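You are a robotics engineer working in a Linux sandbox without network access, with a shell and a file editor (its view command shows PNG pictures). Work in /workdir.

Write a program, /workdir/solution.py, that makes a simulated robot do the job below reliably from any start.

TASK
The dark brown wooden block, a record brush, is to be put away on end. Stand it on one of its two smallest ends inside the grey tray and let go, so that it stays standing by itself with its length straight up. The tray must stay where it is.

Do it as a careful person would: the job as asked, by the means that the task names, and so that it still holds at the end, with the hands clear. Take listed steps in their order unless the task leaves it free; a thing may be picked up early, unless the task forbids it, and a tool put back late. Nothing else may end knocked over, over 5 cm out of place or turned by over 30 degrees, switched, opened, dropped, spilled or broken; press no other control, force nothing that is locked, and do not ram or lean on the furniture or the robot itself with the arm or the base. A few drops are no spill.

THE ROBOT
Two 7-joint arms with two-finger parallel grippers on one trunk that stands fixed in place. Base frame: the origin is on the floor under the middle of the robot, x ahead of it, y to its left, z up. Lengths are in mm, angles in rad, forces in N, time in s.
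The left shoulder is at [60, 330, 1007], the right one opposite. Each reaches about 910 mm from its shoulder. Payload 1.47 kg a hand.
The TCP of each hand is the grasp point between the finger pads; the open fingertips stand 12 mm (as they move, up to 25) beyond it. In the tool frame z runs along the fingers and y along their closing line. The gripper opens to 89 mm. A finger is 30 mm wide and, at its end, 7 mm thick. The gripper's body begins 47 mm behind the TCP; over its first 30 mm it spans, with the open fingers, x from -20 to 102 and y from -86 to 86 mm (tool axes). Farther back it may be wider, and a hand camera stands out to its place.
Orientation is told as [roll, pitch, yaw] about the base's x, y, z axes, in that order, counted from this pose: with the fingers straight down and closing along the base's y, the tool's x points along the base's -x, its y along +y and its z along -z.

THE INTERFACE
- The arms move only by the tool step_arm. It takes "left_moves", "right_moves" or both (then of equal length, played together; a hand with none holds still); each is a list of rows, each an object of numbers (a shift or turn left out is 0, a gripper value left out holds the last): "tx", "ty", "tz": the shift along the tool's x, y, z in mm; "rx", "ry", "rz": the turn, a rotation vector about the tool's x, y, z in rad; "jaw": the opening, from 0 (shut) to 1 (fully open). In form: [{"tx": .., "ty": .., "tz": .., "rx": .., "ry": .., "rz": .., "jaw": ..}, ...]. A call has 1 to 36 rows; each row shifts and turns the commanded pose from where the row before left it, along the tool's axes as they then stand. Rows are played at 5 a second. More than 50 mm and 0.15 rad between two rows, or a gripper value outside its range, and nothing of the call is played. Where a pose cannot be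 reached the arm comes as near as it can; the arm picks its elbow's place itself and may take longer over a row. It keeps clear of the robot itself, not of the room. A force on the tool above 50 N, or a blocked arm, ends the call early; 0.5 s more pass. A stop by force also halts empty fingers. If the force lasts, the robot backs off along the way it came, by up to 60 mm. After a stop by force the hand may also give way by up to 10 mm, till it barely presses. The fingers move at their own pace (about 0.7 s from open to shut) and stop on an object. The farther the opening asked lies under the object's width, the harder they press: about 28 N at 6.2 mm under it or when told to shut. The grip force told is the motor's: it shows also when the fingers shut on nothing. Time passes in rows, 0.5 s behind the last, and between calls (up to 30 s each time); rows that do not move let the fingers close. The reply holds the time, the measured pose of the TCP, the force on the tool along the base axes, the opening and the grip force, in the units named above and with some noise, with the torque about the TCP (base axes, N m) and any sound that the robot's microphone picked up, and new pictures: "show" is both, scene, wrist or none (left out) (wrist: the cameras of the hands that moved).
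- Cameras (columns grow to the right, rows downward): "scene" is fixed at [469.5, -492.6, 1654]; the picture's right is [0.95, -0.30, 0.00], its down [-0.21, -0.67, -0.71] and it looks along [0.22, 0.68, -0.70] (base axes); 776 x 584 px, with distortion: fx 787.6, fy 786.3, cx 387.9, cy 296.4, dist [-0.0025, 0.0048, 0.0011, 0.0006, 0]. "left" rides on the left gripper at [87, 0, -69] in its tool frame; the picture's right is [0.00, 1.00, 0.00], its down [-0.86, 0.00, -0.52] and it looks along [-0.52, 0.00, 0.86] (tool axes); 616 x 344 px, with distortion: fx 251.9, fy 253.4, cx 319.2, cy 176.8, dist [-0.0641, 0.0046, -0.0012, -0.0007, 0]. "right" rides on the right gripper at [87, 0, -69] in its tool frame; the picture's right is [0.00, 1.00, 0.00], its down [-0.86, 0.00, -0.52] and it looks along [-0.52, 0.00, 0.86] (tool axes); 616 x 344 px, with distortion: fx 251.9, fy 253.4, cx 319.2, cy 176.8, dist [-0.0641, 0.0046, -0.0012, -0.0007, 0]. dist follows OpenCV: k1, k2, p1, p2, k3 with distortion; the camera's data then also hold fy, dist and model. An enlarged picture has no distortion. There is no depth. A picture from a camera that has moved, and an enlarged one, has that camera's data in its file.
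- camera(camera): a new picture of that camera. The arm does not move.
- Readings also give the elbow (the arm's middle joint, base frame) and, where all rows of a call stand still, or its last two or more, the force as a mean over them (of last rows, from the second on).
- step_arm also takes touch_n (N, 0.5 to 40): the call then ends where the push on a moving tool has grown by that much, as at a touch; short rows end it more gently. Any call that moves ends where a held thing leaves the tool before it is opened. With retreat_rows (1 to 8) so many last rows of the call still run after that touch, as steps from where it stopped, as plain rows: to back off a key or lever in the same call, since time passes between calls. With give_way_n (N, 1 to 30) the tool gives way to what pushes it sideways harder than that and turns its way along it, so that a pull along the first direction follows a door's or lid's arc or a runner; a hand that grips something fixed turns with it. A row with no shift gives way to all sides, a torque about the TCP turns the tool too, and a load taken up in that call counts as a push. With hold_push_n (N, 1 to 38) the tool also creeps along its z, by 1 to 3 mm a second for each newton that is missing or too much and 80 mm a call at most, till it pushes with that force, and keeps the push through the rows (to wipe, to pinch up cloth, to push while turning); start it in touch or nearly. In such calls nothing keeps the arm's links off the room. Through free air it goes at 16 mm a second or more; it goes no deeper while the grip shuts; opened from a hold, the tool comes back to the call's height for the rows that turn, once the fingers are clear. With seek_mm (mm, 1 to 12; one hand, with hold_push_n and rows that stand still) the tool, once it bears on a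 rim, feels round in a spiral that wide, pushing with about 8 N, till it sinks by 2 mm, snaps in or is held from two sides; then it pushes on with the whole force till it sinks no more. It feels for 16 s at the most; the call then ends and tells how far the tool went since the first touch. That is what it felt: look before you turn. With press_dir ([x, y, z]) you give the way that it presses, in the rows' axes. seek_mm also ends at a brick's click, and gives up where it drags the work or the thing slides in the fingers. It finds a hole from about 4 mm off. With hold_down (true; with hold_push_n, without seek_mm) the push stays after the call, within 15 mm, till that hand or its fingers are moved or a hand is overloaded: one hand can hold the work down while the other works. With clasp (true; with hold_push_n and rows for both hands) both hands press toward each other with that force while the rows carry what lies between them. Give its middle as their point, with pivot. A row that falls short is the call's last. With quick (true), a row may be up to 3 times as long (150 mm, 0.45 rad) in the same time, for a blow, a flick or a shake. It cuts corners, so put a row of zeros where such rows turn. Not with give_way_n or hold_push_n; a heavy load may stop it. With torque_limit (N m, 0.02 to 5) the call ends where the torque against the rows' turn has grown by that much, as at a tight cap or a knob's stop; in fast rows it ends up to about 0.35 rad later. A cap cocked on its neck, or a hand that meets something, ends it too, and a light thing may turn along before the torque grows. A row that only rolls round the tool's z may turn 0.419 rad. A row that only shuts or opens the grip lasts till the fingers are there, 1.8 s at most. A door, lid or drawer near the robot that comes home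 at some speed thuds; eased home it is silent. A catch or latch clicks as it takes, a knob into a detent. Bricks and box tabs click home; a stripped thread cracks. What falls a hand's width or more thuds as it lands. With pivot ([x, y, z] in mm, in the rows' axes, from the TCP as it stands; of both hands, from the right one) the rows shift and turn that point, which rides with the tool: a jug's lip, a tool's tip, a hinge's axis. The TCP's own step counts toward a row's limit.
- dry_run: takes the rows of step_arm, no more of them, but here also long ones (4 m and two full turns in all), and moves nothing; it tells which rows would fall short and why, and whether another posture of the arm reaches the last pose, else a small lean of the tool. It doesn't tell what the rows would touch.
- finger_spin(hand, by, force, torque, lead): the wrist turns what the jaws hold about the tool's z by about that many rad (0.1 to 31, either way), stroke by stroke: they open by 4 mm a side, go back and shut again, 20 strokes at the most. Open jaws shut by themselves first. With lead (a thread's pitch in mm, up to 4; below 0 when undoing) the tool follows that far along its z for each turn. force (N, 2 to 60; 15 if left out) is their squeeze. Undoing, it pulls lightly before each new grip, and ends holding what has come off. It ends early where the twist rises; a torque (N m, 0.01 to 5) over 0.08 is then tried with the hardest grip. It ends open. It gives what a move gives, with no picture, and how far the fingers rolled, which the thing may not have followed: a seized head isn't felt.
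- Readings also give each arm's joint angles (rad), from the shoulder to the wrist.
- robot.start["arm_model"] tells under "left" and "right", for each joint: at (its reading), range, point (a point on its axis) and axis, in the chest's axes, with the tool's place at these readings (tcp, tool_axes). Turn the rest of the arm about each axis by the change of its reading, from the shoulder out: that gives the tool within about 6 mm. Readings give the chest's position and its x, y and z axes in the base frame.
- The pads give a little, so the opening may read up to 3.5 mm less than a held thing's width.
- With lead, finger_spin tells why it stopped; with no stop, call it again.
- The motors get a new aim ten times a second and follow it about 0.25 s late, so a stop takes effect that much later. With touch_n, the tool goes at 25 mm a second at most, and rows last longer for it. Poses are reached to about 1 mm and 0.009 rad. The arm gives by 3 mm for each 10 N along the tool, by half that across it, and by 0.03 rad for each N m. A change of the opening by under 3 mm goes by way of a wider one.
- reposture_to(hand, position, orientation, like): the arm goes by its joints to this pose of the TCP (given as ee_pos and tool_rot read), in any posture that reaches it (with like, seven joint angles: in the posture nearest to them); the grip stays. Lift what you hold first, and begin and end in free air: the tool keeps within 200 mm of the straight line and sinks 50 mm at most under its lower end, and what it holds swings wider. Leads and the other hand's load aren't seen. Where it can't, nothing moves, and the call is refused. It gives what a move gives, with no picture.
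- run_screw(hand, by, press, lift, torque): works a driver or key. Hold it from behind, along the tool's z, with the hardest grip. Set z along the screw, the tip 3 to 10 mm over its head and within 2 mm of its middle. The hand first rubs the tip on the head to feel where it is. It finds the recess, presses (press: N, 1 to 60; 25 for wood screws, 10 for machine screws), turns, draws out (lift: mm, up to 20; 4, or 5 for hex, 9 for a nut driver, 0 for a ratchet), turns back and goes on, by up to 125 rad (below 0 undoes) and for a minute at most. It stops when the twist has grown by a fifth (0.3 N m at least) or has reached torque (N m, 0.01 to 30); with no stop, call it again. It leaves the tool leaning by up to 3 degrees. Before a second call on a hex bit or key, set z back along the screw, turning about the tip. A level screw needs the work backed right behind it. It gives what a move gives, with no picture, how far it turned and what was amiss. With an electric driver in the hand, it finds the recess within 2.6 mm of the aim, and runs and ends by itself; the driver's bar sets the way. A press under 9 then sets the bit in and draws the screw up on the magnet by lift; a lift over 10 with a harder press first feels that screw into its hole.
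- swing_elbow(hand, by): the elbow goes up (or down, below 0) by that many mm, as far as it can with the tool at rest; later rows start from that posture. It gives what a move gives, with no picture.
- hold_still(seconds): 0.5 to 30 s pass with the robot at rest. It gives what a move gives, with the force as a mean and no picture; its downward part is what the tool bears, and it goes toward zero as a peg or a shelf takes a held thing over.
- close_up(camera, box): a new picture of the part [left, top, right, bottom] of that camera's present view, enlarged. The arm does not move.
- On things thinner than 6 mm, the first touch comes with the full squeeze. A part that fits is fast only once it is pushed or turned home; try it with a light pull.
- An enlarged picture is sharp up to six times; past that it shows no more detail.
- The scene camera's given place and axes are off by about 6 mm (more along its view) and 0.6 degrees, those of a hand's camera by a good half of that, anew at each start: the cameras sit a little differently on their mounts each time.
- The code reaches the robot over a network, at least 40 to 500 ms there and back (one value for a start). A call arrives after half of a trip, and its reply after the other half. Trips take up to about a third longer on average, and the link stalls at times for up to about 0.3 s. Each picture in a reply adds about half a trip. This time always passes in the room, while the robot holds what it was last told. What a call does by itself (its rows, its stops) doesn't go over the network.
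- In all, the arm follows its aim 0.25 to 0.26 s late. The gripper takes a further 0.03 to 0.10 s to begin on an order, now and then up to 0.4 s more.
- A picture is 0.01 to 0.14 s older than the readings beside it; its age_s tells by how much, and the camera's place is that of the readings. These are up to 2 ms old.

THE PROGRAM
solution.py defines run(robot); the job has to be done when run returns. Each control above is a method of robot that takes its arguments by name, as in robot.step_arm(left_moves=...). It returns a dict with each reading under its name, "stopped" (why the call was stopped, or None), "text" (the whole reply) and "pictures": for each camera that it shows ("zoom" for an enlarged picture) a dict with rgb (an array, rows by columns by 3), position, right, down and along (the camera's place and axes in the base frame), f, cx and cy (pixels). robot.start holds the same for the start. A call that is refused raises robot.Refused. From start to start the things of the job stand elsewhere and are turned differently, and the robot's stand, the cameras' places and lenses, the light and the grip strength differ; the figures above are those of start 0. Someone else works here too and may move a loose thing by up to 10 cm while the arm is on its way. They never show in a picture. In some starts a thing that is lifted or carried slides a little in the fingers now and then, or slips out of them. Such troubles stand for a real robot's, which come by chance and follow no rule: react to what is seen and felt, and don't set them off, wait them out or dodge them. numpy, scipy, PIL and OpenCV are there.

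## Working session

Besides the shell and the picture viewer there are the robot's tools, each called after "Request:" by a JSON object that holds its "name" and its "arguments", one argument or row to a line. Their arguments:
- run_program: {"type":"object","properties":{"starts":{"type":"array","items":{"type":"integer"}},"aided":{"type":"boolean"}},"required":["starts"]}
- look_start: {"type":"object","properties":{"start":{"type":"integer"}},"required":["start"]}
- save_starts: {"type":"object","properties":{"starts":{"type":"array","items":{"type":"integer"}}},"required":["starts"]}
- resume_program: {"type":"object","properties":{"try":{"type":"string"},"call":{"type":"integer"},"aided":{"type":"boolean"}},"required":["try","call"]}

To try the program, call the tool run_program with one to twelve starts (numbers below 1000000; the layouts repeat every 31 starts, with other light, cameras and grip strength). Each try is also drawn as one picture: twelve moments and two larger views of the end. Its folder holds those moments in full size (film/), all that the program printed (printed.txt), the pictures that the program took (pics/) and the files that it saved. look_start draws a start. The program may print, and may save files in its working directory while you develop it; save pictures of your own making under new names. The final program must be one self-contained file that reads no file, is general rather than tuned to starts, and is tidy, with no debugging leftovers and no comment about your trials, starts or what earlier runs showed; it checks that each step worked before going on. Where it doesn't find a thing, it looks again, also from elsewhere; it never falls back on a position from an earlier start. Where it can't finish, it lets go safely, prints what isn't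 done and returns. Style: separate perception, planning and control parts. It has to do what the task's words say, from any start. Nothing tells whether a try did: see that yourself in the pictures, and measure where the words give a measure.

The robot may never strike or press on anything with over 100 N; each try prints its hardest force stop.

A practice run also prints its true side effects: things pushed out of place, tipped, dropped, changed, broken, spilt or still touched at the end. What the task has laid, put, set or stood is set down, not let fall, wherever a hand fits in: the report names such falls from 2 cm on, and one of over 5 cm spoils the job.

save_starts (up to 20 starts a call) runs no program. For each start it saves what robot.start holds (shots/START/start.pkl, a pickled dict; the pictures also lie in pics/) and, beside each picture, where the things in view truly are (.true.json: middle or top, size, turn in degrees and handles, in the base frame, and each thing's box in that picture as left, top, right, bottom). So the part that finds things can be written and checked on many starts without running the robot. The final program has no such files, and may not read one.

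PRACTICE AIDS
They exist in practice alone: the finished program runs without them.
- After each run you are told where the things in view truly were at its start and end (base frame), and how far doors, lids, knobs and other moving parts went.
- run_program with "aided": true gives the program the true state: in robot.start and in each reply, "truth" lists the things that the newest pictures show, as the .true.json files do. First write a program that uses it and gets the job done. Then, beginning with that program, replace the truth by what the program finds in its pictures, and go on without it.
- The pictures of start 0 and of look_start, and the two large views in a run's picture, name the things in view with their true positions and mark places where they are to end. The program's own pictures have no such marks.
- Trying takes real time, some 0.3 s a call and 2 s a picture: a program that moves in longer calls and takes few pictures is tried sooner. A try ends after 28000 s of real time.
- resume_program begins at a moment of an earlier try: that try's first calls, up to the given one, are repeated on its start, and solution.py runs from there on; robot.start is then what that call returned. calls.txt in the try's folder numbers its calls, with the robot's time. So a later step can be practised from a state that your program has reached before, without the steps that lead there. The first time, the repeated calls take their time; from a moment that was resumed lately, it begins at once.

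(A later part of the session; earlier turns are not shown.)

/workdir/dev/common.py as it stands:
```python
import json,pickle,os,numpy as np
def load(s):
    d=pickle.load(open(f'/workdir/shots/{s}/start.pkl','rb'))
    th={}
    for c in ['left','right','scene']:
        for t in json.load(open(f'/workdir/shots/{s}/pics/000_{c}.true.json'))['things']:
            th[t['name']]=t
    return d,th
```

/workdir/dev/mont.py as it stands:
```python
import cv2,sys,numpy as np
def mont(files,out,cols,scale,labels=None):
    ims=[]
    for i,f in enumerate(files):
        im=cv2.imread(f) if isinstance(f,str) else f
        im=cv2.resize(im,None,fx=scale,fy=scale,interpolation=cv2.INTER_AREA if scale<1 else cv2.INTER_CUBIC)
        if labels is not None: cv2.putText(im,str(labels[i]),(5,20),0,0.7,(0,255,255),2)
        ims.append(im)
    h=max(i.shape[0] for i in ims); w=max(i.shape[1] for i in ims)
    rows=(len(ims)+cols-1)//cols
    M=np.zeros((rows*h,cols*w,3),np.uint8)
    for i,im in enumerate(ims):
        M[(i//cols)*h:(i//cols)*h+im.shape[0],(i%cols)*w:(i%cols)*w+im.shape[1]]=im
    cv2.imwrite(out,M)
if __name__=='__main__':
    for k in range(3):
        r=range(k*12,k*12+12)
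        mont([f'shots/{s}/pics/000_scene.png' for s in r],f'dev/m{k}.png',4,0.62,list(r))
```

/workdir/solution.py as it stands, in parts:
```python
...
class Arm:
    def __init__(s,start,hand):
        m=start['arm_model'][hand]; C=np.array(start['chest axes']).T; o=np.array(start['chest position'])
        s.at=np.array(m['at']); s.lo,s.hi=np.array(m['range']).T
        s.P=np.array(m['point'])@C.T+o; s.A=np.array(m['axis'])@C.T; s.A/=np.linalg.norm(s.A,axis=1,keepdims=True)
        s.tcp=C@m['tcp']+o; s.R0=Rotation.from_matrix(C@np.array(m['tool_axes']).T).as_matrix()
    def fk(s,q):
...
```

View /workdir/dev/m4.png

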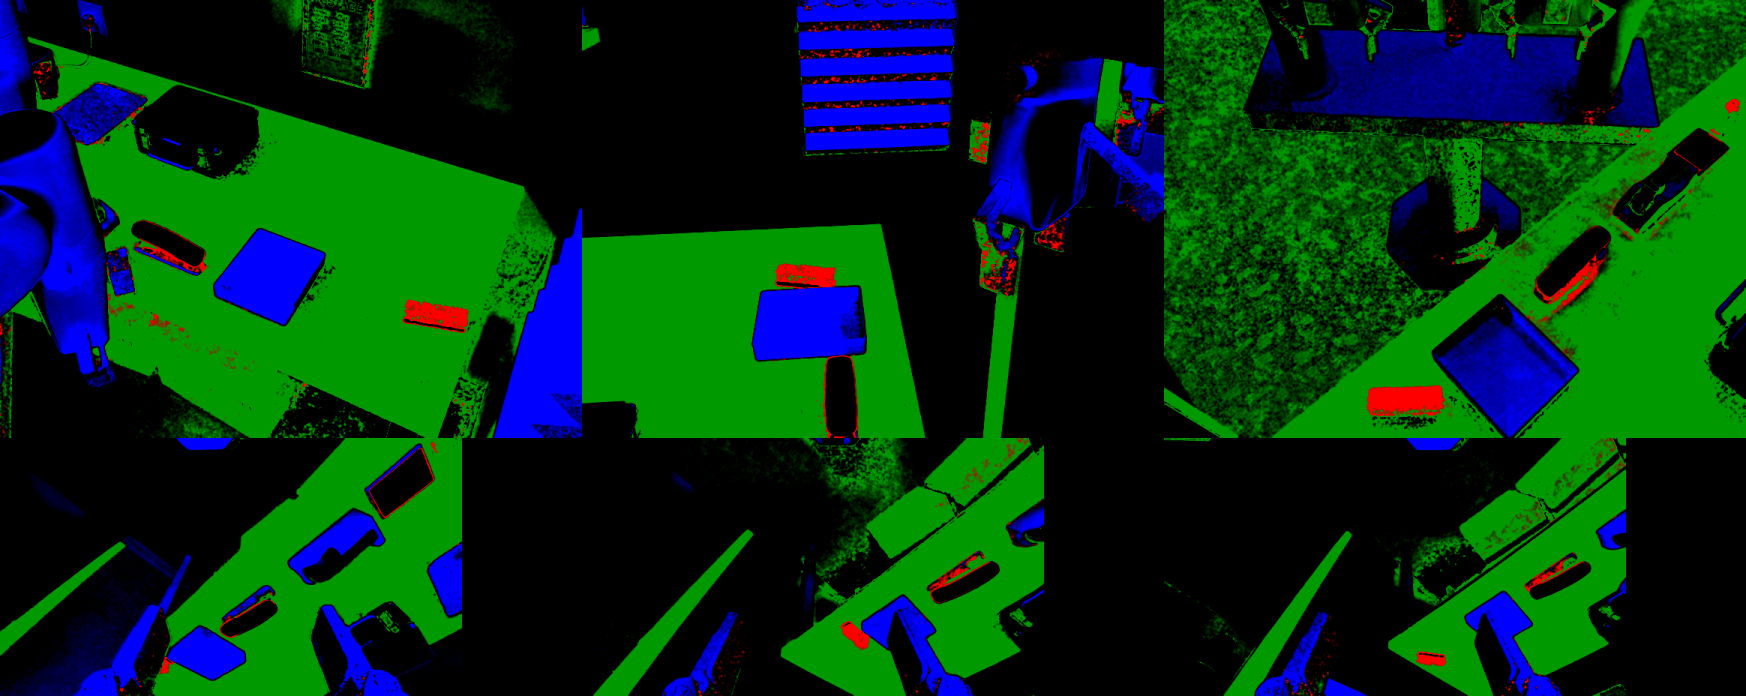

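```bash
mkdir -p /workdir/src; cd /workdir/src; cat > 1_head.py <<'E'
"""Stand the record brush on end inside the grey tray.

The brush is gripped near one end with the fingers slanted along it, so that a half roll of the
wrist turns it upright. A brush that the arm cannot meet squarely is pinched askew, which swings
it into line; if that hold is poor, the brush is drawn to a better place and gripped anew.

Parts: geometry, robot model, perception, planning, control. Units are mm, rad and N. A pose is a
4 x 4 matrix in the base frame; most functions also take stacks of poses.
"""
from dataclasses import dataclass
from itertools import product

import cv2
import numpy as np
from scipy import ndimage
from scipy.spatial.transform import Rotation

BRUSH_HALF = np.array([52.0, 17.0, 16.0])
BRUSH_ROUNDING = 3.0
TRAY_HALF = np.array([80.0, 70.0, 15.0])
TRAY_WALL = 3.0
JAW_SPAN = 89.0
HANDS = ("left", "right")
UP = np.array([0.0, 0.0, 1.0])


# =============================================================================================
# Geometry
# =============================================================================================

CORNERS = np.array(list(product((-1.0, 1.0), repeat=3)))


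def unit(vectors):
    return vectors / np.maximum(np.linalg.norm(vectors, axis=-1, keepdims=True), 1e-9)


def turn(rotvec):
    """Rotation matrices of rotation vectors."""
    rotvec = np.array(rotvec, float)
    return Rotation.from_rotvec(rotvec.reshape(-1, 3)).as_matrix().reshape(rotvec.shape + (3,))


def rotvec_of(rotation):
    return Rotation.from_matrix(rotation.reshape(-1, 3, 3)).as_rotvec().reshape(rotation.shape[:-1])


def pose(rotation, position):
    position = np.asarray(position, float)
    result = np.zeros(np.broadcast_shapes(rotation.shape[:-2], position.shape[:-1]) + (4, 4))
    result[..., :3, :3], result[..., :3, 3], result[..., 3, 3] = rotation, position, 1.0
    return result


def shifted(poses, offset):
    return pose(poses[..., :3, :3], poses[..., :3, 3] + offset)


def to_world(poses, points):
    return points @ np.swapaxes(poses[..., :3, :3], -1, -2) + poses[..., None, :3, 3]


def to_local(frame, points):
    return (points - frame[:3, 3]) @ frame[:3, :3]


def gap_between(a, b):
    """Distance and angle between poses."""
    angle = rotvec_of(np.swapaxes(a[..., :3, :3], -1, -2) @ b[..., :3, :3])
    return np.linalg.norm(a[..., :3, 3] - b[..., :3, 3], axis=-1), np.linalg.norm(angle, axis=-1)


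def blend(a, b, shares):
    """Poses at the given shares of the straight way from a to b."""
    shares = np.asarray(shares, float)[:, None]
    rotation = a[:3, :3] @ turn(shares * rotvec_of(a[:3, :3].T @ b[:3, :3]))
    return pose(rotation, a[:3, 3] + shares * (b[:3, 3] - a[:3, 3]))


def subdivide(poses, step, angle):
    """The poses after the first, with more put in between so that no step is too long."""
    parts = []
    for a, b in zip(poses[:-1], poses[1:]):
        distance, swing = gap_between(a, b)
        count = int(max(1, np.ceil(distance / step), np.ceil(swing / angle)))
        parts.append(blend(a, b, np.arange(1, count + 1) / count))
    return np.concatenate(parts)


def box_distance(points, half):
    """Signed distance of points from a box (or rectangle) about the origin."""
    beyond = np.abs(points) - half
    return np.linalg.norm(np.maximum(beyond, 0), axis=-1) + np.minimum(beyond.max(axis=-1), 0)


def box_edges(middle, half, spacing):
    """Points along the twelve edges of a box."""
    axes = [np.linspace(-1, 1, int(np.ceil(2 * h / spacing)) + 1) for h in half]
    grid = np.array(list(product(*axes)))
    return middle + half * grid[(np.abs(grid) == 1).sum(axis=1) >= 2]


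def rounded_box(half, radius):
    """Vertices of a box with rounded edges."""
    bulges = unit(np.array(list(product((0.0, 1.0), repeat=3)))[1:])
    return (CORNERS[:, None] * (half - radius + radius * bulges)).reshape(-1, 3)


def ramp(values, zero_at, one_at):
    return np.clip((values - zero_at) / (one_at - zero_at), 0.0, 1.0)


# =============================================================================================
# Robot model
# =============================================================================================

TOOL_AT_ZERO = np.diag([-1.0, 1.0, -1.0])
FINGER_HALF_WIDTH = 15.0


def tool_pose(reading, hand):
    rotation = Rotation.from_euler("xyz", reading[f"{hand}_tool_rot"]).as_matrix()
    return pose(rotation @ TOOL_AT_ZERO, reading[f"{hand}_ee_pos"])


def fingertip_reach(opening):
    """How far the fingertips stand beyond the TCP; they swing forward as they close."""
    return np.sqrt(55.0 ** 2 - (opening / 2 - 9.0) ** 2) - 30.0


def hand_boxes(opening):
    """The hand as boxes (middle, half size) in the tool frame; the first two are the pads."""
    inner, tip = opening / 2, fingertip_reach(opening)
    finger = [(FINGER_HALF_WIDTH, inner, inner + 7, tip - 37, tip),
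              (10, inner + 7, inner + 14, tip - 37, tip - 16),
              (16, inner + 1, inner + 21, tip - 52, tip - 37),
              (16, inner + 1, inner + 33, tip - 70, tip - 52),
              (10, 30, 56 + opening / 3, tip - 102, tip - 66)]
    spans = [(-x, x, *sorted((side * y0, side * y1)), z0, z1)
             for x, y0, y1, z0, z1 in finger for side in (-1, 1)]
    spans += [(-22, 22, -53, 53, -80, -47), (-32, 32, -53, 53, -115, -80),   # body
              (-39, 39, -53, 53, -175, -115), (-58, -30, -16, 16, -132, -72),
              (74, 102, -15, 15, -80, -60), (80, 113, -15, 15, -100, -76),   # camera
              (32, 80, -6, 6, -122, -86)]
    spans = np.array(spans, float).reshape(-1, 3, 2)
    return list(zip(spans.mean(axis=2), (spans[..., 1] - spans[..., 0]) / 2))


def hand_points(opening):
    return np.concatenate([box_edges(middle, half, 7.0 if i < 6 else 14.0)
                           for i, (middle, half) in enumerate(hand_boxes(opening))])


class ArmModel:
    """Kinematics and rough shape of one arm, for stacks of postures."""

    def __init__(self, start, hand):
        model = start["arm_model"][hand]
        chest = pose(np.array(start["chest axes"]).T, start["chest position"])
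        self.zero = np.array(model["at"])
        self.low, self.high = np.array(model["range"]).T
        self.points = to_world(chest, np.array(model["point"]))
        self.axes = unit(np.array(model["axis"]) @ chest[:3, :3].T)
        self.tool = chest @ pose(np.array(model["tool_axes"]).T, model["tcp"])
        self.shoulder, elbow, wrist = self.points[[1, 3, 4]]
        self.length = np.linalg.norm(elbow - self.shoulder) + np.linalg.norm(wrist - elbow)
        offset = to_local(self.tool, wrist)
        self.wrist_back, self.wrist_aside = -offset[2], np.hypot(offset[0], offset[1])

    def forward(self, joints):
        """Tool poses, and the points and axes of the joints."""
        moved, points, axes = pose(np.eye(3), np.zeros((len(joints), 3))), [], []
        for point, axis, angle in zip(self.points, self.axes, (joints - self.zero).T):
            points.append(to_world(moved, point[None])[:, 0])
            axes.append(moved[:, :3, :3] @ axis)
            rotation = turn(angle[:, None] * axis)
            moved = moved @ pose(rotation, point - rotation @ point)
        return moved @ self.tool, np.stack(points, axis=1), np.stack(axes, axis=1)

    def solve(self, targets, joints, rounds=60):
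        """Postures near the given ones for the target poses, and by how much each misses."""
        joints = np.array(np.broadcast_to(joints, (len(targets), 7)))
        for _ in range(rounds):
            tool, points, axes = self.forward(joints)
            twist = rotvec_of(targets[:, :3, :3] @ np.swapaxes(tool[:, :3, :3], 1, 2))
            error = np.concatenate([targets[:, :3, 3] - tool[:, :3, 3], 200 * twist], axis=1)
            miss = np.linalg.norm(error, axis=1)
            if miss.max() < 0.3:
                break
            sweep = np.concatenate([np.cross(axes, tool[:, None, :3, 3] - points), 200 * axes], 2)
            damped = np.swapaxes(sweep, 1, 2) @ sweep + 30 * np.eye(6)
            step = (sweep @ np.linalg.solve(damped, error[..., None]))[..., 0]
            step /= np.maximum(1, np.abs(step).max(axis=1, keepdims=True) / 0.2)
            joints = np.clip(joints + step, self.low + 0.04, self.high - 0.04)
        return joints, miss

    def follow(self, paths, joints):
        """Postures along each of a stack of paths, and the worst miss of each."""
        postures, worst = [], np.zeros(len(paths))
        for targets in np.swapaxes(paths, 0, 1):
            joints, miss = self.solve(targets, joints, rounds=12)
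            postures.append(joints)
            worst = np.maximum(worst, miss)
        return np.stack(postures, axis=1), worst

    def elbow_up(self, targets):
        """Postures with the elbow high, to begin the search for the target poses from."""
        towards = targets[:, :3, 3] - self.shoulder
        joints = np.tile([0.0, 0.8, 0.0, 1.3, 0.0, 0.4, 0.0], (len(targets), 1))
        joints[:, 0] = np.arctan2(towards[:, 1], towards[:, 0]) * self.axes[0, 2]
        tool, _, axes = self.forward(joints)
        have, want = tool[:, :3, 0], targets[:, :3, 0]
        joints[:, 6] = np.arctan2((np.cross(have, want) * axes[:, 6]).sum(1), (have * want).sum(1))
        return np.clip(joints, self.low + 0.1, self.high - 0.1)

    def slack(self, targets):
        """By how much the arm falls short of its full stretch at the target poses."""
        towards = targets[..., :3, 3] - self.shoulder
        along = (towards * targets[..., :3, 2]).sum(axis=-1)
        across = np.sqrt(np.maximum((towards ** 2).sum(axis=-1) - along ** 2, 0))
        return self.length - np.hypot(along - self.wrist_back, across - self.wrist_aside)

    def spheres(self, joints):
        """Middles and radii of spheres that cover the links."""
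        tool, points, axes = self.forward(joints)
        shoulder, elbow, wrist = points[:, 1], points[:, 3], points[:, 4]
        upper, hinge, pivot = points[:, 2] - shoulder, axes[:, 3], axes[:, 5]
        fore = axes[:, 4] * np.sign((axes[:, 4] * (wrist - elbow)).sum(axis=1, keepdims=True))
        flange, fingers = points[:, 6], tool[:, :3, 2]
        cover = [(shoulder + upper * share, 54) for share in (0.2, 0.45, 0.7)]
        cover += [(elbow + hinge * side, 48) for side in (-5, 45, 95)]
        cover += [((elbow + wrist - fore * 265) / 2 + hinge * 105, 40)]
        cover += [(wrist - fore * 265 + hinge * side, 48) for side in (45, 85)]
        cover += [(wrist - fore * back, 48) for back in (275, 235, 195, 160)]
        cover += [(wrist - fore * 115 + pivot * 30, 42), (wrist - fore * 60 + pivot * 55, 40)]
        cover += [(wrist + pivot * side, 43) for side in (-5, 30, 62)]
        cover += [(flange - fingers * back, 41) for back in (20, 65, 110)]
        cover += [((wrist + flange - fingers * 50) / 2, 42)]
        return np.stack([middle for middle, _ in cover], axis=1), np.array([r for _, r in cover])


E
cat > 2_perception.py <<'E'
# =============================================================================================
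# Perception
# =============================================================================================

BRUSH_SHAPE = rounded_box(BRUSH_HALF, BRUSH_ROUNDING)
TRAY_SHAPE = rounded_box(TRAY_HALF, 2.0)
ON_END = turn([0.0, np.pi / 2, 0.0])
SLIDE = np.eye(6)[[0, 1, 5]]
SLIDE_AND_RISE = np.eye(6)[[0, 1, 2, 5]]
FREE = np.eye(6)


def tray_walls(tray):
    """The tray's walls as boxes (pose, half size)."""
    walls = []
    for axis, side in product((0, 1), (-1, 1)):
        middle, half = np.zeros(3), TRAY_HALF.copy()
        middle[axis], half[axis] = side * (TRAY_HALF[axis] - TRAY_WALL / 2), TRAY_WALL / 2
        walls.append((shifted(tray, tray[:3, :3] @ middle), half))
    return walls


def colour_maps(rgb, wood):
    """How much each pixel looks like desk, brush, tray or finger, and the desk's own colour.

    Colours are log ratios taken relative to the desk's wood, which cancels the camera's cast and
    exposure. The given wood colour serves when too little of the desk is in the picture.
    """
    logs = np.log(cv2.GaussianBlur(rgb.astype(np.float32), (0, 0), 0.7) + 4)
    colour = np.dstack([logs[..., 0] - logs[..., 1], logs[..., 2] - logs[..., 1], logs.mean(2)])
    red, blue, light = np.moveaxis(colour, 2, 0)
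    woody = (red > 0.19) & (red < 0.45) & (blue > -0.65) & (blue < -0.28)
    if wood is not None:
        woody &= np.abs(1.35 * (red - wood[0]) + blue - wood[1]) < 0.08
    if woody.mean() > 0.04:
        wood = np.median(colour[woody & (light >= np.median(light[woody]))], axis=0)
    red, blue, light = np.moveaxis(colour - ((0.3, -0.44, 4.4) if wood is None else wood), 2, 0)
    ruddy, grey = 1.35 * red + blue, blue - red
    maps = {
        "desk": ramp(np.abs(ruddy + 0.04), 0.16, 0.1) * ramp(grey, 0.25, 0.15)
        * ramp(light, -1.2, -0.9),
        "brush": ramp(ruddy, 0.04, 0.12) * ramp(ruddy, 0.5, 0.4) * ramp(light, -0.1, -0.35)
        * ramp(red, -0.17, -0.1),
        "tray": ramp(grey, 0.3, 0.6) * ramp(np.abs(ruddy), 0.24, 0.14) * ramp(light, 0.7, 0.5),
        "finger": ramp(light, -0.2, -0.9),
    }
    return {name: value.astype(np.float32) for name, value in maps.items()}, wood


class View:
    """One picture: its camera, its colour maps, and the parts of the robot that may hide things."""

    def __init__(self, camera, picture, maps, boxes, spheres):
        self.camera, self.maps, self.boxes, self.spheres = camera, maps, boxes, spheres
        self.rgb = picture["rgb"].astype(np.float32)
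        self.axes = np.array([picture["right"], picture["down"], picture["along"]], float)
        self.nominal = np.array(picture["position"], float)
        self.position = self.nominal
        self.focal = np.array([picture["f"], picture.get("fy", picture["f"])])
        self.centre = np.array([picture["cx"], picture["cy"]])
        self.dist = np.array(picture.get("dist", np.zeros(5)), float)

    def correct(self, offset):
        """Move the camera from its given place by an offset along its own axes."""
        self.position = self.nominal + offset @ self.axes

    def plane(self, points):
        local = (points - self.position) @ self.axes.T
        return local[..., :2] / np.maximum(local[..., 2:], 1.0)

    def project(self, points):
        x, y = np.moveaxis(np.clip(self.plane(points), -1.8, 1.8), -1, 0)
        k1, k2, p1, p2, k3 = self.dist
        r2 = x * x + y * y
        gain = 1 + r2 * (k1 + r2 * (k2 + r2 * k3))
        bent = [x * gain + 2 * p1 * x * y + p2 * (r2 + 2 * x * x),
                y * gain + 2 * p2 * x * y + p1 * (r2 + 2 * y * y)]
        return np.stack(bent, axis=-1) * self.focal + self.centre

    def rays(self, pixels):
        flat = ((pixels - self.centre) / self.focal).reshape(-1, 1, 2)
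        flat = cv2.undistortPoints(flat, np.eye(3), self.dist)[:, 0]
        return unit(np.c_[flat, np.ones(len(flat))] @ self.axes)

    def onto_level(self, pixels, height):
        rays = self.rays(pixels)
        return self.position + rays * (height - self.position[2]) / np.minimum(rays[:, 2:], -0.05)

    def mm_per_pixel(self, point):
        return max((point - self.position) @ self.axes[2], 30.0) / self.focal[0]

    def frames(self, points):
        pixels = self.project(points)
        within = (pixels > 3) & (pixels < np.array(self.rgb.shape[1::-1]) - 4)
        return within.all(axis=-1) & ((points - self.position) @ self.axes[2] > 30)

    def sees(self, points, boxes=()):
        """Which points are in the picture and not behind the robot or the given boxes."""
        seen, sight = self.frames(points), points - self.position
        for frame, half in (*self.boxes, *boxes):
            origin, way = to_local(frame, self.position), sight @ frame[:3, :3] + 1e-9
            ends = np.stack([(-half - origin) / way, (half - origin) / way])
            enter, leave = ends.min(axis=0).max(axis=1), ends.max(axis=0).min(axis=1)
            seen &= ~((enter < leave) & (enter > 0) & (enter < 1))
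        middles, radii = self.spheres
        share = np.clip(sight @ (middles - self.position).T / (sight ** 2).sum(1)[:, None], 0, 1)
        passing = self.position + share[..., None] * sight[:, None] - middles
        return seen & (np.linalg.norm(passing, axis=2) > radii).all(axis=1)

    def blobs(self, name):
        """Pixel lists of the largest patches of one colour class."""
        mask = cv2.morphologyEx((self.maps[name] > 0.5).astype(np.uint8), cv2.MORPH_OPEN,
                                np.ones((3, 3), np.uint8))
        count, labels, stats, _ = cv2.connectedComponentsWithStats(mask)
        largest = sorted(range(1, count), key=lambda i: -stats[i, cv2.CC_STAT_AREA])[:8]
        return [np.argwhere(labels == i)[:, ::-1].astype(float) for i in largest
                if stats[i, cv2.CC_STAT_AREA] >= 60]


def sample(image, pixels):
    pixels = pixels.reshape(len(pixels), -1, 2).astype(np.float32)
    return cv2.remap(image, pixels, None, cv2.INTER_LINEAR, borderMode=cv2.BORDER_REPLICATE)


def outline(view, shape, frame, count=90):
    """Points of a convex shape on its outline in a view, and the outward normals in the picture."""
    flat = view.plane(to_world(frame, shape)).astype(np.float32)
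    ring = cv2.convexHull(flat, returnPoints=False).ravel()
    ring = np.r_[ring, ring[0]]
    run = np.r_[0, np.cumsum(np.linalg.norm(np.diff(flat[ring], axis=0), axis=1))]
    stations = (np.arange(count) + 0.5) / count * run[-1]
    edge = np.clip(np.searchsorted(run, stations) - 1, 0, len(ring) - 2)
    a, b = shape[ring[edge]], shape[ring[edge + 1]]
    points = a + (b - a) * ((stations - run[edge]) / np.maximum(np.diff(run)[edge], 1e-9))[:, None]
    tangent = view.project(to_world(frame, points + 0.01 * (b - a)))
    tangent = unit(tangent - view.project(to_world(frame, points)))
    return points, np.c_[tangent[:, 1], -tangent[:, 0]]


def find_edges(view, name, pixels, normals, span):
    """How far along each normal a colour class ends, in pixels, and whether it clearly does."""
    width = 4
    reach = int(np.ceil(span)) + width
    offsets = np.arange(-reach, reach + 1.0)
    values = sample(view.maps[name], pixels[:, None] + offsets[:, None] * normals[:, None])
    means = np.lib.stride_tricks.sliding_window_view(values, width, axis=1).mean(axis=2)
    drop = means[:, :-width - 1] - means[:, width + 1:]
    offsets = offsets[width:-width]
    best = (drop - 0.25 * (offsets / max(span, 1.0)) ** 2).argmax(axis=1)
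    rough, clear = offsets[best], drop[np.arange(len(best)), best] > 0.4
    near = rough[:, None] + np.arange(-3, 3.01, 0.5)
    colours = sample(view.rgb, pixels[:, None] + near[..., None] * normals[:, None])
    contrast = unit(colours[:, -3:].mean(axis=1) - colours[:, :3].mean(axis=1))
    slope = np.maximum((np.diff(colours, axis=1) * contrast[:, None]).sum(axis=2), 1e-6)
    slope = np.maximum(slope - 0.4 * slope.max(axis=1, keepdims=True), 0)
    return (slope * (near[:, 1:] - 0.25)).sum(axis=1) / slope.sum(axis=1), clear


def moved_by(frame, motion):
    """A pose after a shift and a turn about its middle; the turn is given as mm at 50 mm."""
    return pose(turn(motion[3:] / 50.0) @ frame[:3, :3], frame[:3, 3] + motion[:3])


def robust_step(slopes, errors, weights, scale):
    """The least-squares step that heeds errors far beyond the scale less and less."""
    step = np.zeros(slopes.shape[1])
    for _ in range(4):
        heeded = slopes.T * weights / (1 + ((errors - slopes @ step) / scale) ** 2)
        damping = 0.003 * weights.sum() * np.eye(len(step))
        step = np.linalg.solve(heeded @ slopes + damping, heeded @ errors)
    return step


def edge_errors(view, name, points, normals, frame, freedoms, span):
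    """Errors in mm between outline points and the picture's edges, and how motions change them."""
    scale = view.mm_per_pixel(frame[:3, 3])
    pixels = view.project(to_world(frame, points))
    offsets, clear = find_edges(view, name, pixels, normals, max(span / scale, 2.0))
    slopes = [((view.project(to_world(moved_by(frame, motion), points)) - pixels) * normals).sum(1)
              for motion in freedoms]
    return scale * np.array(slopes).T[clear], scale * offsets[clear]


def fit_shape(views, name, shape, frame, freedoms, boxes=(), spans=(24, 16, 10, 6, 4, 3, 3)):
    """Move a shape, in the given freedoms, till its outline lies on the edges in the views."""
    for span in spans:
        slopes, errors, weights = [], [], []
        for view in views:
            points, normals = outline(view, shape, frame)
            seen = view.sees(to_world(frame, points), boxes)
            if seen.sum() >= 8:
                slope, error = edge_errors(view, name, points[seen], normals[seen], frame,
                                           freedoms, span)
                distance = np.linalg.norm(frame[:3, 3] - view.position)
                slopes.append(slope)
                errors.append(error)
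                weights.append(np.full(len(error), (200.0 / (distance + 50.0)) ** 2))
        if sum(map(len, errors)) < 8:
            break
        step = robust_step(*map(np.concatenate, (slopes, errors, weights)), span / 3)
        frame = moved_by(frame, step @ freedoms)
    return frame


def agreement(views, name, shape, frame, boxes=(), tolerance=2.0):
    """How well the views bear out a shape at a pose, from 0 to 1."""
    borne, shown = 0.0, 0.0
    for view in views:
        points, normals = outline(view, shape, frame)
        seen = view.sees(to_world(frame, points), boxes)
        inner = to_world(frame, np.concatenate([points * 0.75, points * 0.4]))
        scale = view.mm_per_pixel(frame[:3, 3])
        nearer = inner + unit(view.position - inner) * BRUSH_HALF[1]
        inner = inner[view.sees(nearer, boxes)]
        if seen.sum() < 8 or not len(inner):
            continue
        allowed = max(tolerance + 0.003 * np.linalg.norm(frame[:3, 3] - view.position), scale)
        pixels = view.project(to_world(frame, points[seen]))
        offsets, clear = find_edges(view, name, pixels, normals[seen], 2 * allowed / scale)
        filled = sample(view.maps[name], view.project(inner)).mean()
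        borne += filled * (clear * ramp(np.abs(offsets) * scale, 1.5 * allowed, allowed / 2)).sum()
        shown += seen.sum()
    return borne / (shown + 10.0)


def finger_offset(views_and_hands):
    """How far a hand camera sits from its given place, judged by where it shows the fingertips."""
    offset = np.zeros(3)
    for span in (6, 4, 3, 2, 2):
        slopes, errors = [], []
        for view, tool, opening in views_and_hands:
            view.correct(offset)
            for middle, half in hand_boxes(opening)[:2]:
                frame = tool @ pose(np.eye(3), middle)
                points, normals = outline(view, CORNERS * half, frame)
                at_tip = points[:, 2] > half[2] - 16
                inward = points[:, 1] * np.sign(middle[1]) < 0
                bare = at_tip | (inward & (points[:, 2] > 4 - half[2]))
                slope, error = edge_errors(view, "finger", points[bare], normals[bare], frame,
                                           np.c_[-view.axes, np.zeros((3, 3))], span)
                slopes.append(slope)
                errors.append(error)
        slopes, errors = np.concatenate(slopes), np.concatenate(errors)
        if len(errors) < 30:
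            return np.zeros(3)
        offset = offset + robust_step(slopes, errors, np.ones(len(errors)), span / 3)
    return offset


def level_guess(view, pixels, height):
    """The middle and the yaw of a patch, taken to lie level at a height."""
    points = view.onto_level(pixels[::max(1, len(pixels) // 600)], height)
    (x, y), (length, width), degrees = cv2.minAreaRect(points[:, :2].astype(np.float32))
    return np.array([x, y, height]), np.radians(degrees + 90 * (length < width))


def find_tray(views):
    """The tray's pose, or None. Its height follows from its size in the pictures."""
    best, best_score = None, 0.4
    for view in views:
        for pixels in view.blobs("tray"):
            ray = view.rays(pixels.mean(axis=0))[0]
            solid_angle = len(pixels) / view.focal.prod() * (ray @ view.axes[2]) ** 3
            length, width, height = 2 * TRAY_HALF
            facing = length * width * abs(ray[2]) + 1.2 * length * height * np.hypot(*ray[:2])
            middle = view.position + ray * np.sqrt(facing / solid_angle)
            if ray[2] > -0.2 or not 500 < middle[2] < 1100 or np.hypot(*middle[:2]) > 1100:
                continue
            middle, yaw = level_guess(view, pixels, middle[2])
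            for quarter in (0, np.pi / 2):
                tray = fit_shape([view], "tray", TRAY_SHAPE, pose(turn(UP * (yaw + quarter)), middle),
                                 SLIDE_AND_RISE)
                if agreement([view], "tray", TRAY_SHAPE, tray) < 0.5:
                    continue
                own = [fit_shape([v], "tray", TRAY_SHAPE, tray, SLIDE) for v in views]
                score = np.mean([agreement([v], "tray", TRAY_SHAPE, frame)
                                 for v, frame in zip(views, own) if v.sees(frame[None, :3, 3])[0]]
                                or [0.0])
                if score > best_score:
                    best, best_score = tray, score
    return None if best is None else fit_shape(views, "tray", TRAY_SHAPE, best, SLIDE_AND_RISE)


E
cat > ../dev/build.sh <<'E'
#!/bin/bash
cd /workdir; cat src/[0-9]_*.py > solution.py
E
chmod +x ../dev/build.sh; ../dev/build.sh
cd ../dev; cat > t1.py <<'E'
import sys,time;sys.path.insert(0,'/workdir')
from solution import *
from common import load
np.set_printoptions(precision=1,suppress=True,linewidth=200)
def mk(d):
    arms={h:ArmModel(d,h) for h in HANDS};boxes=[];sp=[]
    for h in HANDS:
        T=tool_pose(d,h);boxes+=[(T@pose(np.eye(3),m),hf+1.5) for m,hf in hand_boxes(d[h+'_grip_width'])]
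        sp.append(arms[h].spheres(np.array([d[h+'_joint angles']])))
    sp=(np.concatenate([s[0][0] for s in sp]),np.concatenate([s[1] for s in sp]))
    return {c:View(c,p,colour_maps(p['rgb'],None)[0],boxes,sp) for c,p in d['pictures'].items()}
if __name__=='__main__':
  E0=[];E1=[];O=[]
  for s in range(40):
    d,th=load(s);V=mk(d);t=th['recycling tray'];Tt=pose(turn(UP*np.radians(t['yaw'])),t['centre'])
    e0=[fit_shape([V[h]],'tray',TRAY_SHAPE,Tt,SLIDE)[:2,3]-Tt[:2,3] for h in HANDS]
    offs=[]
    for h in HANDS:
        o=finger_offset([(V[h],tool_pose(d,h),d[h+'_grip_width'])]);V[h].correct(o);offs.append(o)
    e1=[fit_shape([V[h]],'tray',TRAY_SHAPE,Tt,SLIDE)[:2,3]-Tt[:2,3] for h in HANDS]
    t0=time.time();T=find_tray(list(V.values()))
    E0.append(e0[0]);E1.append(e1[0]);O+=offs
    print(s,offs[0],offs[1],e0[0],e1[0],None if T is None else (T[:3,3]-Tt[:3,3],round((np.degrees(np.arctan2(T[1,0],T[0,0]))-t['yaw']+90)%180-90,1)),round(time.time()-t0,1))
  print(np.mean(E0,0),np.std(E0,0),np.mean(E1,0),np.std(E1,0),np.mean(O,0),np.std(O,0))
E
python3 t1.py | sed 's/array//g; s/np.float64//'
```

```text
0 [-2.4 -1.4  5. ] [-3.   0.  -1.5] [-6.7  2.4] [-8.5  0.8] (([  5.2,   1.5, -13. ]), (-0.5)) 0.5
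1 [ 0.4 -0.6 -3.8] [ 1.2  4.6 10.4] [-5.2 -0. ] [-4.4 -0.5] (([-1.8, -1.5, -2.7]), (0.2)) 0.9
2 [-1.5 -2.8  2.6] [ 1.  -2.5 -1.7] [ 0.8 -0.7] [-4.1 -1.4] (([ 1.6, -2.2, -5.3]), (-0.4)) 0.9
3 [ 1.6 -3.1  3.1] [ 0.1 -1.   9.4] [ 1.5 -1.5] [-3.4  0.2] (([-0.9,  0.4, -4.4]), (-0.8)) 0.6
4 [-1.1  2.  -3.6] [ 1.7 -1.   0.4] [-5.8  1.3] [-3.2 -1.4] (([ 2.5, -2. , -4.7]), (-1.0)) 0.7
5 [0.4 0.9 2. ] [-2.8  0.4  5.9] [-2.3 -0.9] [-2.3 -0.1] (([-9.5, -1.1,  4.3]), (0.1)) 0.6
6 [ 1.5 -0.6  5.6] [-0.7  4.3 10.3] [ 0.8 -3.8] [-2.5 -1.4] (([ 1.1, -2. , -3.4]), (-0.4)) 0.7
7 [ 1.1 -0.3  3.7] [-1.3 -0.1 -2.2] [-0.2 -2.9] [-2.3 -1.2] (([ 3.8, -1.9, -4.1]), (1.0)) 1.1
8 [ 0.4 -5.   5.9] [2.5 2.3 9.9] [ 6.3 -1.6] [-3.5  0.6] (([ 10.8,   1.2, -11.2]), (-0.6)) 0.8
9 [ 0.8  0.5 -0. ] [-1.1 -1.2  4.2] [-3.9 -1.3] [-3.1 -0.5] (([ 3.1, -0.9, -5.3]), (-0.3)) 0.9
10 [1.3 2.  5.1] [-6.   1.6  2.5] [ 4.8 -0.6] [4.5 1.4] (([3.2, 2. , 0.5]), (-0.2)) 0.7
11 [-5.2 -1.  -1.3] [ 0.4 -1.3  5.2] [-0.4  5.7] [-1.3  0.1] (([ 3.3, -1.8, -3.8]), (0.1)) 1.0
12 [-2.4  0.6  2. ] [-0.4 -0.9 -2.6] [-1.7  1. ] [-1.4 -1.2] (([ 4.9, -2. , -6.9]), (0.2)) 0.5
13 [ 1.  -1.8  1.1] [-0.1  2.4  4.5] [-0.  -1.1] [-2.   0.9] (([ 2. , -2.9, -6.7]), (-0.3)) 0.4
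14 [-2.1 -1.8  2.9] [1.7 0.1 2.1] [2.  1.6] [0.4 1.5] None 0.2
15 [-2.1 -2.3 -2.4] [-2.9  2.3  1.8] [-0.   0.9] [-2.4 -1.3] (([-0.2, -1.5, -2.5]), (-0.1)) 0.5
16 [-2.4  0.3  3.5] [-1.4 -1.   2.8] [-0.5  5. ] [-1.2  3. ] (([ 8.1,  1.9, -8.2]), (-0.0)) 0.5
17 [ 2.9 -0.5  4.3] [-1.2 -1.2  9.1] [-0.4 -3.6] [-4.  0.] (([-3.4,  0.1, -0.5]), (0.7)) 0.7
18 [ 0.6 -0.7  1.2] [1.1 3.9 2.2] [-6.4 -0.6] [-7.3  0.5] (([ 7.2,  2.3, -9.5]), (-0.6)) 1.0
19 [-1.8  0.9 -1.3] [-1.2  0.2  8.4] [-2.2  2.9] [0.2 0.8] (([-10.3,   2.2,   5.3]), (-0.6)) 1.0
20 [ 2.7 -3.   3.7] [ 0.2 -3.6  0.7] [-0.1 -6.3] [-5.5 -2.6] (([ 3.6, -4.2, -8.2]), (-0.5)) 0.7
21 [-3.6 -1.2 -2.6] [ 1.1 -3.2  0.3] [1.3 1.5] [ 0.5 -2.6] (([ 4.5, -3.5, -4.4]), (-0.6)) 0.6
22 [-2.8  2.4  1.2] [-1.2  1.   4. ] [-8.2  2.9] [-5.2 -0. ] (([ 0.5, -0.2, -4.7]), (-0.3)) 0.7
23 [1.  2.4 6.4] [-0.4 -2.   9.5] [-6.9 -1.7] [-5.5 -0.3] (([ 2.7, -0.8, -7.3]), (-0.2)) 0.8
24 [ 6.1  1.9 -3. ] [ 1.7  0.1 -7.3] [ -3.9 -10.1] [-0.7 -4.8] (([-0.7, -4.5, -0.2]), (-0.4)) 0.9
25 [ 1.4 -0.6  4.9] [-0.4 -2.5  0.1] [-5.2 -1.1] [-6.8  0.3] (([ 1.3,  0.3, -8.7]), (-0.6)) 0.8
26 [-2.5 -1.1  1.7] [-4.6  1.2  2.6] [-2.3  1. ] [-5.2 -1.5] (([-4.7,  0.1, -0.3]), (-0.2)) 1.1
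27 [0.8 1.5 9.7] [ 2.9 -0.   4.7] [-0.8 -3.1] [-1.  -1.1] (([-0.4,  0. , -0.2]), (-0.0)) 0.9
28 [3.6 3.3 7.3] [ 3.5 -0.3 -1.7] [-6.1 -5.7] [-3.8 -1. ] (([ 7. , -0.1, -7.7]), (-0.9)) 0.6
29 [-0.8 -2.6 -0.1] [1.7 2.3 0.8] [ 2.5 -0.2] [-1.3 -0.6] (([-9.6, -1.2,  3.2]), (-0.3)) 0.6
30 [-0.7 -1.8 -2.1] [ 0.4 -0.8  0. ] [ 0.9 -1.9] [-0.9 -3. ] (([ 2.5, -3.4, -3. ]), (-0.3)) 1.0
31 [ 0.2 -0.6  2.2] [ 2.3 -1.   3.8] [ 1.2 -1.8] [-0.7 -1.1] (([ 0.9, -1.2, -1.6]), (0.0)) 0.9
32 [4.  1.2 0.9] [ 0.  -3.3  1.4] [-3.4 -6. ] [-2.1 -1.9] (([ 0.9, -2.6, -2.8]), (0.1)) 0.7
33 [ 0.3 -3.5 -4.4] [ 0.7 -1.9 -1.8] [ 1.9 -4.7] [-1.3 -4.9] (([-3.6, -2.9,  3.3]), (0.0)) 0.9
34 [ 1.8 -1.3 -2.5] [-0.1  4.   6.6] [-1.4 -1.3] [-2.   0.6] (([ 1.3, -0.2, -3.3]), (-0.3)) 0.9
35 [-0.9 -0.5 -3.1] [-6.5 -1.7  1.1] [-3.9  3.1] [-4.7  1.4] (([-0.6,  1.4, -3. ]), (-0.4)) 0.7
36 [1.  0.3 1.3] [ 2.3 -2.4  5.1] [-4.1 -1. ] [-4.1  0.2] (([ 1.3, -0.3, -4.6]), (0.0)) 1.2
37 [-0.6  1.2  3. ] [ 0.8 -1.9  1.3] [-6.1 -0.9] [-5.3 -0.9] (([-0.3, -1.6, -5. ]), (-0.1)) 0.8
38 [-1.8  1.4  2.6] [ 2.1 -4.7  2.7] [-1.7  3. ] [-0.7  1.6] (([-3. ,  0.4,  0.6]), (0.2)) 0.7
39 [-1.6  3.9  5.3] [-1.8  2.   1.8] [-1.5  0. ] [ 1.2 -1.4] (([ 0.1, -1.2,  0.7]), (-0.2)) 0.7
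[-1.7 -0.8] [3.3 3.1] [-2.7 -0.6] [2.5 1.6] [-0.1 -0.2  2.3] [2.2 2.1 3.8]
```

```bash
cd /workdir; cat src/1_head.py src/2_perception.py > solution.py; cat >> solution.py <<'E'
import pickle
def run(robot):
    log=[];arm=ArmModel(robot.start,'left')
    sc=robot.start['pictures']['scene'];v=View('scene',sc,{},[],None)
    for c,w in (([686,120,865],85),([721,5,866],50)):
        u=v.project(np.array(c,float));r=robot.close_up(camera='scene',box=[int(u[0]-w*1.3),int(u[1]-w),int(u[0]+w*1.3),int(u[1]+w)]);log.append(r['pictures']['zoom'])
    for az,th,p in ((-0.4,40,[660,110,990]),(-0.5,45,[690,20,950])):
        T=pose(turn(UP*az)@turn([0,np.pi-np.radians(th),0])@turn(UP*np.pi),p)[None]
        q,m=arm.solve(T,arm.elbow_up(T));print(q,m)
        r=robot.reposture_to(hand='left',position=p,orientation=Rotation.from_matrix(T[0,:3,:3]@TOOL_AT_ZERO).as_euler('xyz').tolist(),like=q[0].tolist())
        r=robot.step_arm(left_moves=[{}],show='wrist');log.append(r)
        log.append(robot.close_up(camera='left',box=[160,140,480,340])['pictures']['zoom'])
    pickle.dump((robot.start,log),open('log.pkl','wb'))
E
```

```text
(no output)
```

Request:
{"name": "run_program", "arguments": {
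  "starts": [21]
}}

```text
start 21: the program ran to its end; ended at 7 s after 8 calls; force stops 0; side effects: none; picture: runs/005_start21/film.png
truly, at the start (base frame, mm): record brush middle [721.0, 5.0, 866.0], turned 39.0 degrees; recycling tray middle [686.0, 120.0, 865.0], turned 45.0 degrees; stapler arm middle [524.0, 225.0, 891.0], turned to -0.0 degrees (shut 0.0, open 9.0); tape dispenser middle [375.0, 375.0, 886.0], turned -45.0 degrees; stapler middle [523.0, 226.0, 866.0], turned -45.0 degrees; ink pad middle [262.0, 474.0, 856.0], turned -45.0 degrees
truly, at the end (base frame, mm): record brush middle [721.0, 5.0, 866.0], turned 39.0 degrees; recycling tray middle [686.0, 120.0, 865.0], turned 45.0 degrees; stapler middle [523.0, 226.0, 866.0], turned -45.0 degrees; stapler arm middle [524.0, 225.0, 891.0], turned to -0.0 degrees (shut 0.0, open 9.0); cash box right latch middle [631.0, 429.0, 907.0], turned to 0.2 degrees (shut 0.0, open 100.0)
truly, parts that move: stapler arm turns from 0 (shut) to 9 (open) degrees: -0 at the start, -0 to -0 on the way, -0 at the end; cash box right latch turns from 0 (shut) to 100 (open) degrees: 0.2 at the start, 0.2 to 0.2 on the way, 0.2 at the end; cash box lid turns from 0 (shut) to 100 (open) degrees: -0.2 at the start, -0.2 to -0.2 on the way, -0.2 at the end; cash box left latch turns from 0 (shut) to 100 (open) degrees: 0.2 at the start, 0.2 to 0.2 on the way, 0.2 at the end
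[[ 0.26580578  0.18996559  0.09021306  2.05951095  0.08303353  0.19605507
  -0.12719036]] [0.06168084]
[[ 0.37325452  0.43911267  0.09370993  1.89153477  0.04220585  0.02799069
  -0.09973723]] [0.05913681]
```

```bash
cd /workdir/dev; python3 -c "
from mont import *
import glob
P=sorted(glob.glob('../runs/*_start21'))[-1]+'/pics/'
z=sorted(glob.glob(P+'*zoom*.png'));l=sorted(glob.glob(P+'*left*.png'))
g=lambda f:((cv2.imread(f)/255.)**.7*255).astype('u1')
M=np.zeros((584+346*2,776*2,3),'u1')
for (y,x),f in zip(((0,0),(0,776),(584,0),(584,776),(930,0),(930,776)),(z[0],z[1],l[1],z[2],l[2],z[3])):
    im=g(f);M[y:y+im.shape[0],x:x+im.shape[1]]=im
cv2.imwrite('m4.png',M)"
```

```text
(no output)
```

View /workdir/dev/m4.png

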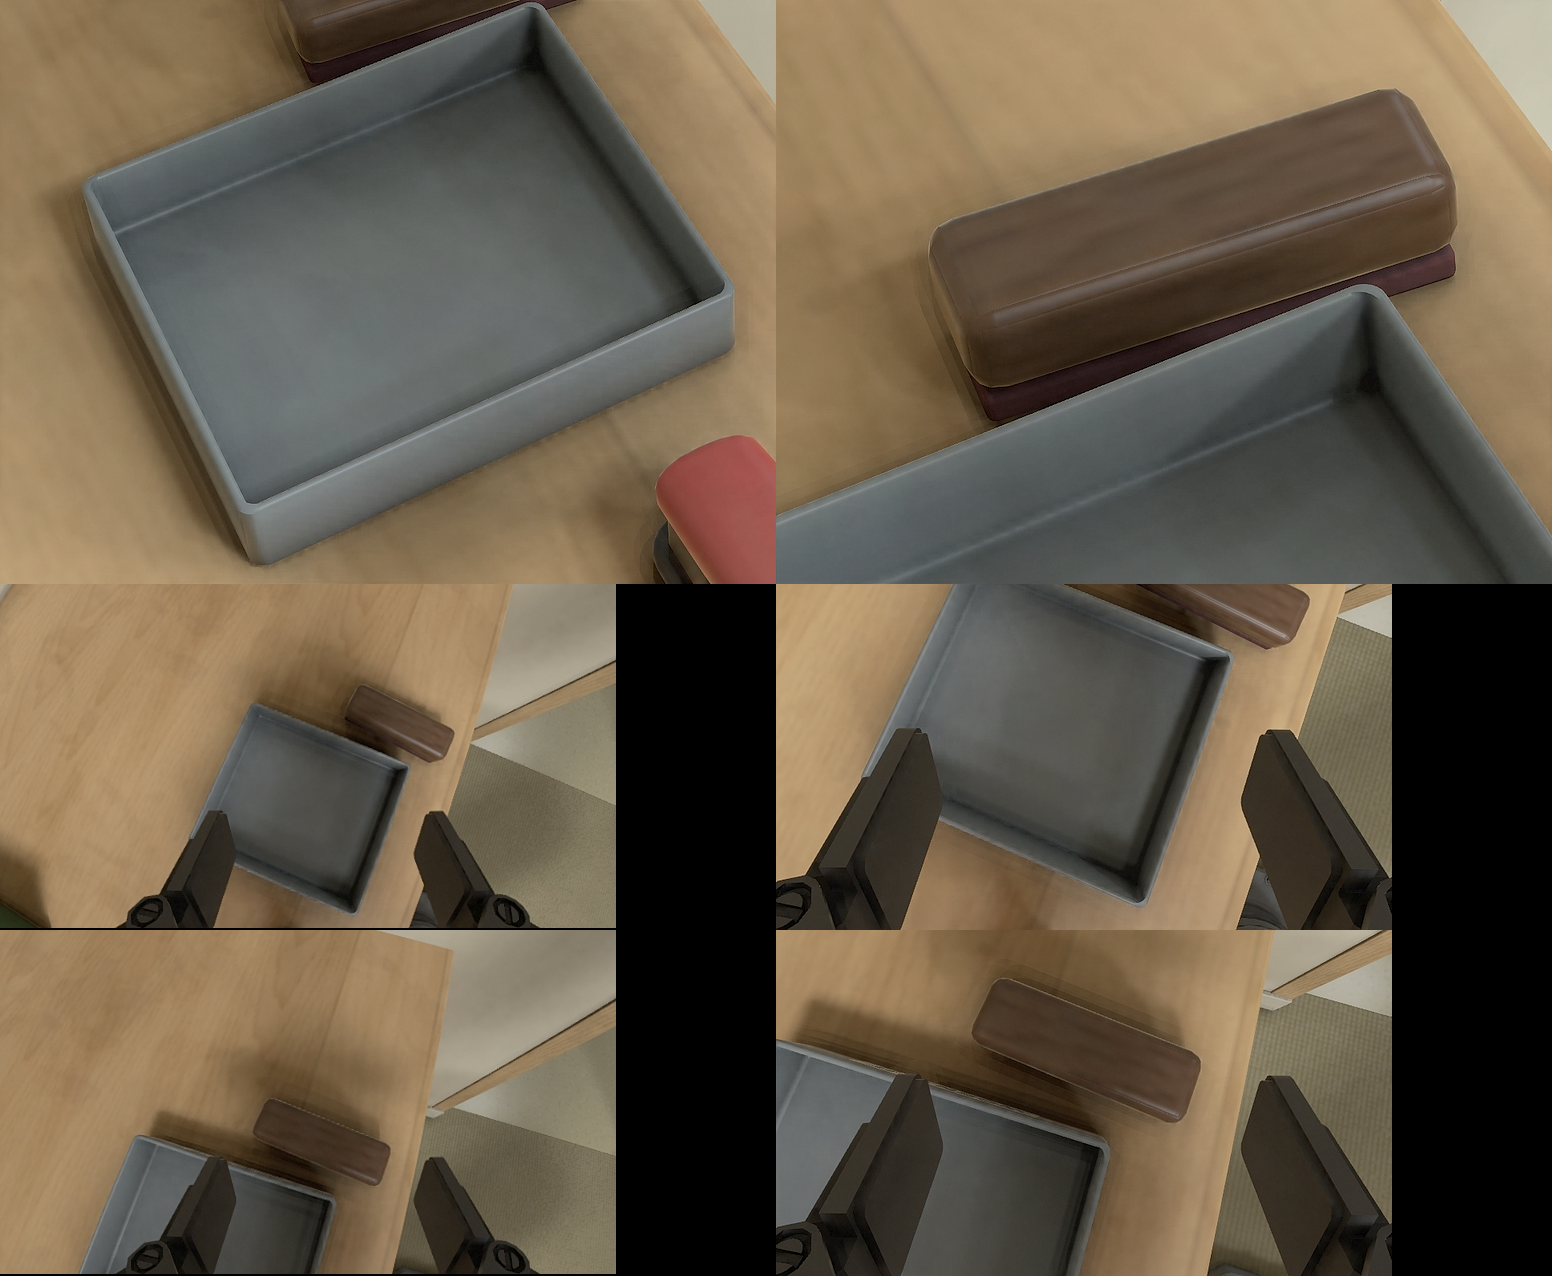

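```bash
cd /workdir; python3 - <<'E'
import re
s=open('src/1_head.py').read()
s=s.replace('''def rounded_box(half, radius):
    """Vertices of a box with rounded edges."""
    bulges = unit(np.array(list(product((0.0, 1.0), repeat=3)))[1:])
    return (CORNERS[:, None] * (half - radius + radius * bulges)).reshape(-1, 3)
''','''def rounded_box(half, radii):
    """Vertices of a box whose edges are rounded, by one radius or by one for each axis."""
    bulges = unit(np.array(list(product((0.0, 1.0), repeat=3)))[1:])
    return (CORNERS[:, None] * (half + np.multiply(radii, bulges - 1))).reshape(-1, 3)
''').replace("BRUSH_ROUNDING = 3.0\n","")
open('src/1_head.py','w').write(s)
s=open('src/2_perception.py').read()
s=s.replace("rounded_box(BRUSH_HALF, BRUSH_ROUNDING)","rounded_box(BRUSH_HALF, 5.0)").replace("rounded_box(TRAY_HALF, 2.0)","rounded_box(TRAY_HALF, (6.0, 6.0, 1.5))")
s=s.replace('''"brush": ramp(ruddy, 0.04, 0.12) * ramp(ruddy, 0.5, 0.4) * ramp(light, -0.1, -0.35)
        * ramp(red, -0.17, -0.1),''','''"brush": ramp(ruddy, 0.04, 0.12) * ramp(ruddy + 0.5 * light, 0.35, 0.25)
        * ramp(light, -0.1, -0.35) * ramp(red, -0.17, -0.1),''')
open('src/2_perception.py','w').write(s)
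E
dev/build.sh; cd dev; cat > t2.py <<'E'
from t1 import *
import pickle
from mont import mont
d,log=pickle.load(open('../runs/005_start21/log.pkl','rb'))
nosp=(np.zeros((1,3)),np.ones(1))
def draw(v,shape,T,im,col=(0,255,0),k=1):
    P,n=outline(v,shape,T,150)
    for u in v.project(to_world(T,P)): cv2.circle(im,tuple(((u+.5)*k-.5).round().astype(int)),1,col,-1)
g=lambda p:((p['rgb'][...,::-1]/255.)**.7*255).astype('u1').copy()
tray=pose(turn(UP*np.pi/4),[686,120,865]);brush=pose(turn(UP*np.radians(39)),[721,5,866])
wood=colour_maps(d['pictures']['scene']['rgb'],None)[1]
V=[View('scene',p,colour_maps(p['rgb'],wood)[0],[],nosp) for p in log[:2]]
ims=[g(p) for p in log[:2]]
T=fit_shape(V[:1],'tray',TRAY_SHAPE,tray,SLIDE_AND_RISE,spans=(24,16,10,6,4,3,2,2,1,1));print(T[:3,3]-tray[:3,3]);draw(V[0],TRAY_SHAPE,T,ims[0])
B=fit_shape(V[1:],'brush',BRUSH_SHAPE,shifted(brush,T[:3,3]-tray[:3,3]),SLIDE,tray_walls(T));print(B[:3,3]-brush[:3,3]);draw(V[1],BRUSH_SHAPE,B,ims[1])
for r,p in ((log[2],log[3]),(log[4],log[5])):
    v=View('left',p,colour_maps(p['rgb'],None)[0],[],nosp);im=g(p);tool=tool_pose(r,'left');w=r['left_grip_width']
    o=finger_offset([(v,tool,w)]);v.correct(o);print(o)
    for m,h in hand_boxes(w)[:2]: draw(v,CORNERS*h,tool@pose(np.eye(3),m),im)
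    draw(v,TRAY_SHAPE,tray,im,(255,0,0));draw(v,BRUSH_SHAPE,brush,im,(255,0,0))
    ims.append(cv2.resize(im,None,fx=1.25,fy=1.25))
mont(ims,'m4.png',2,1)
E
python3 t2.py
```

```text
[ -1.5 -15.1  -3.2]
[ -1.2 -15.3  -3.2]
[-2.3 -3.3 -2.3]
[-2.3 -3.2 -2.6]
```

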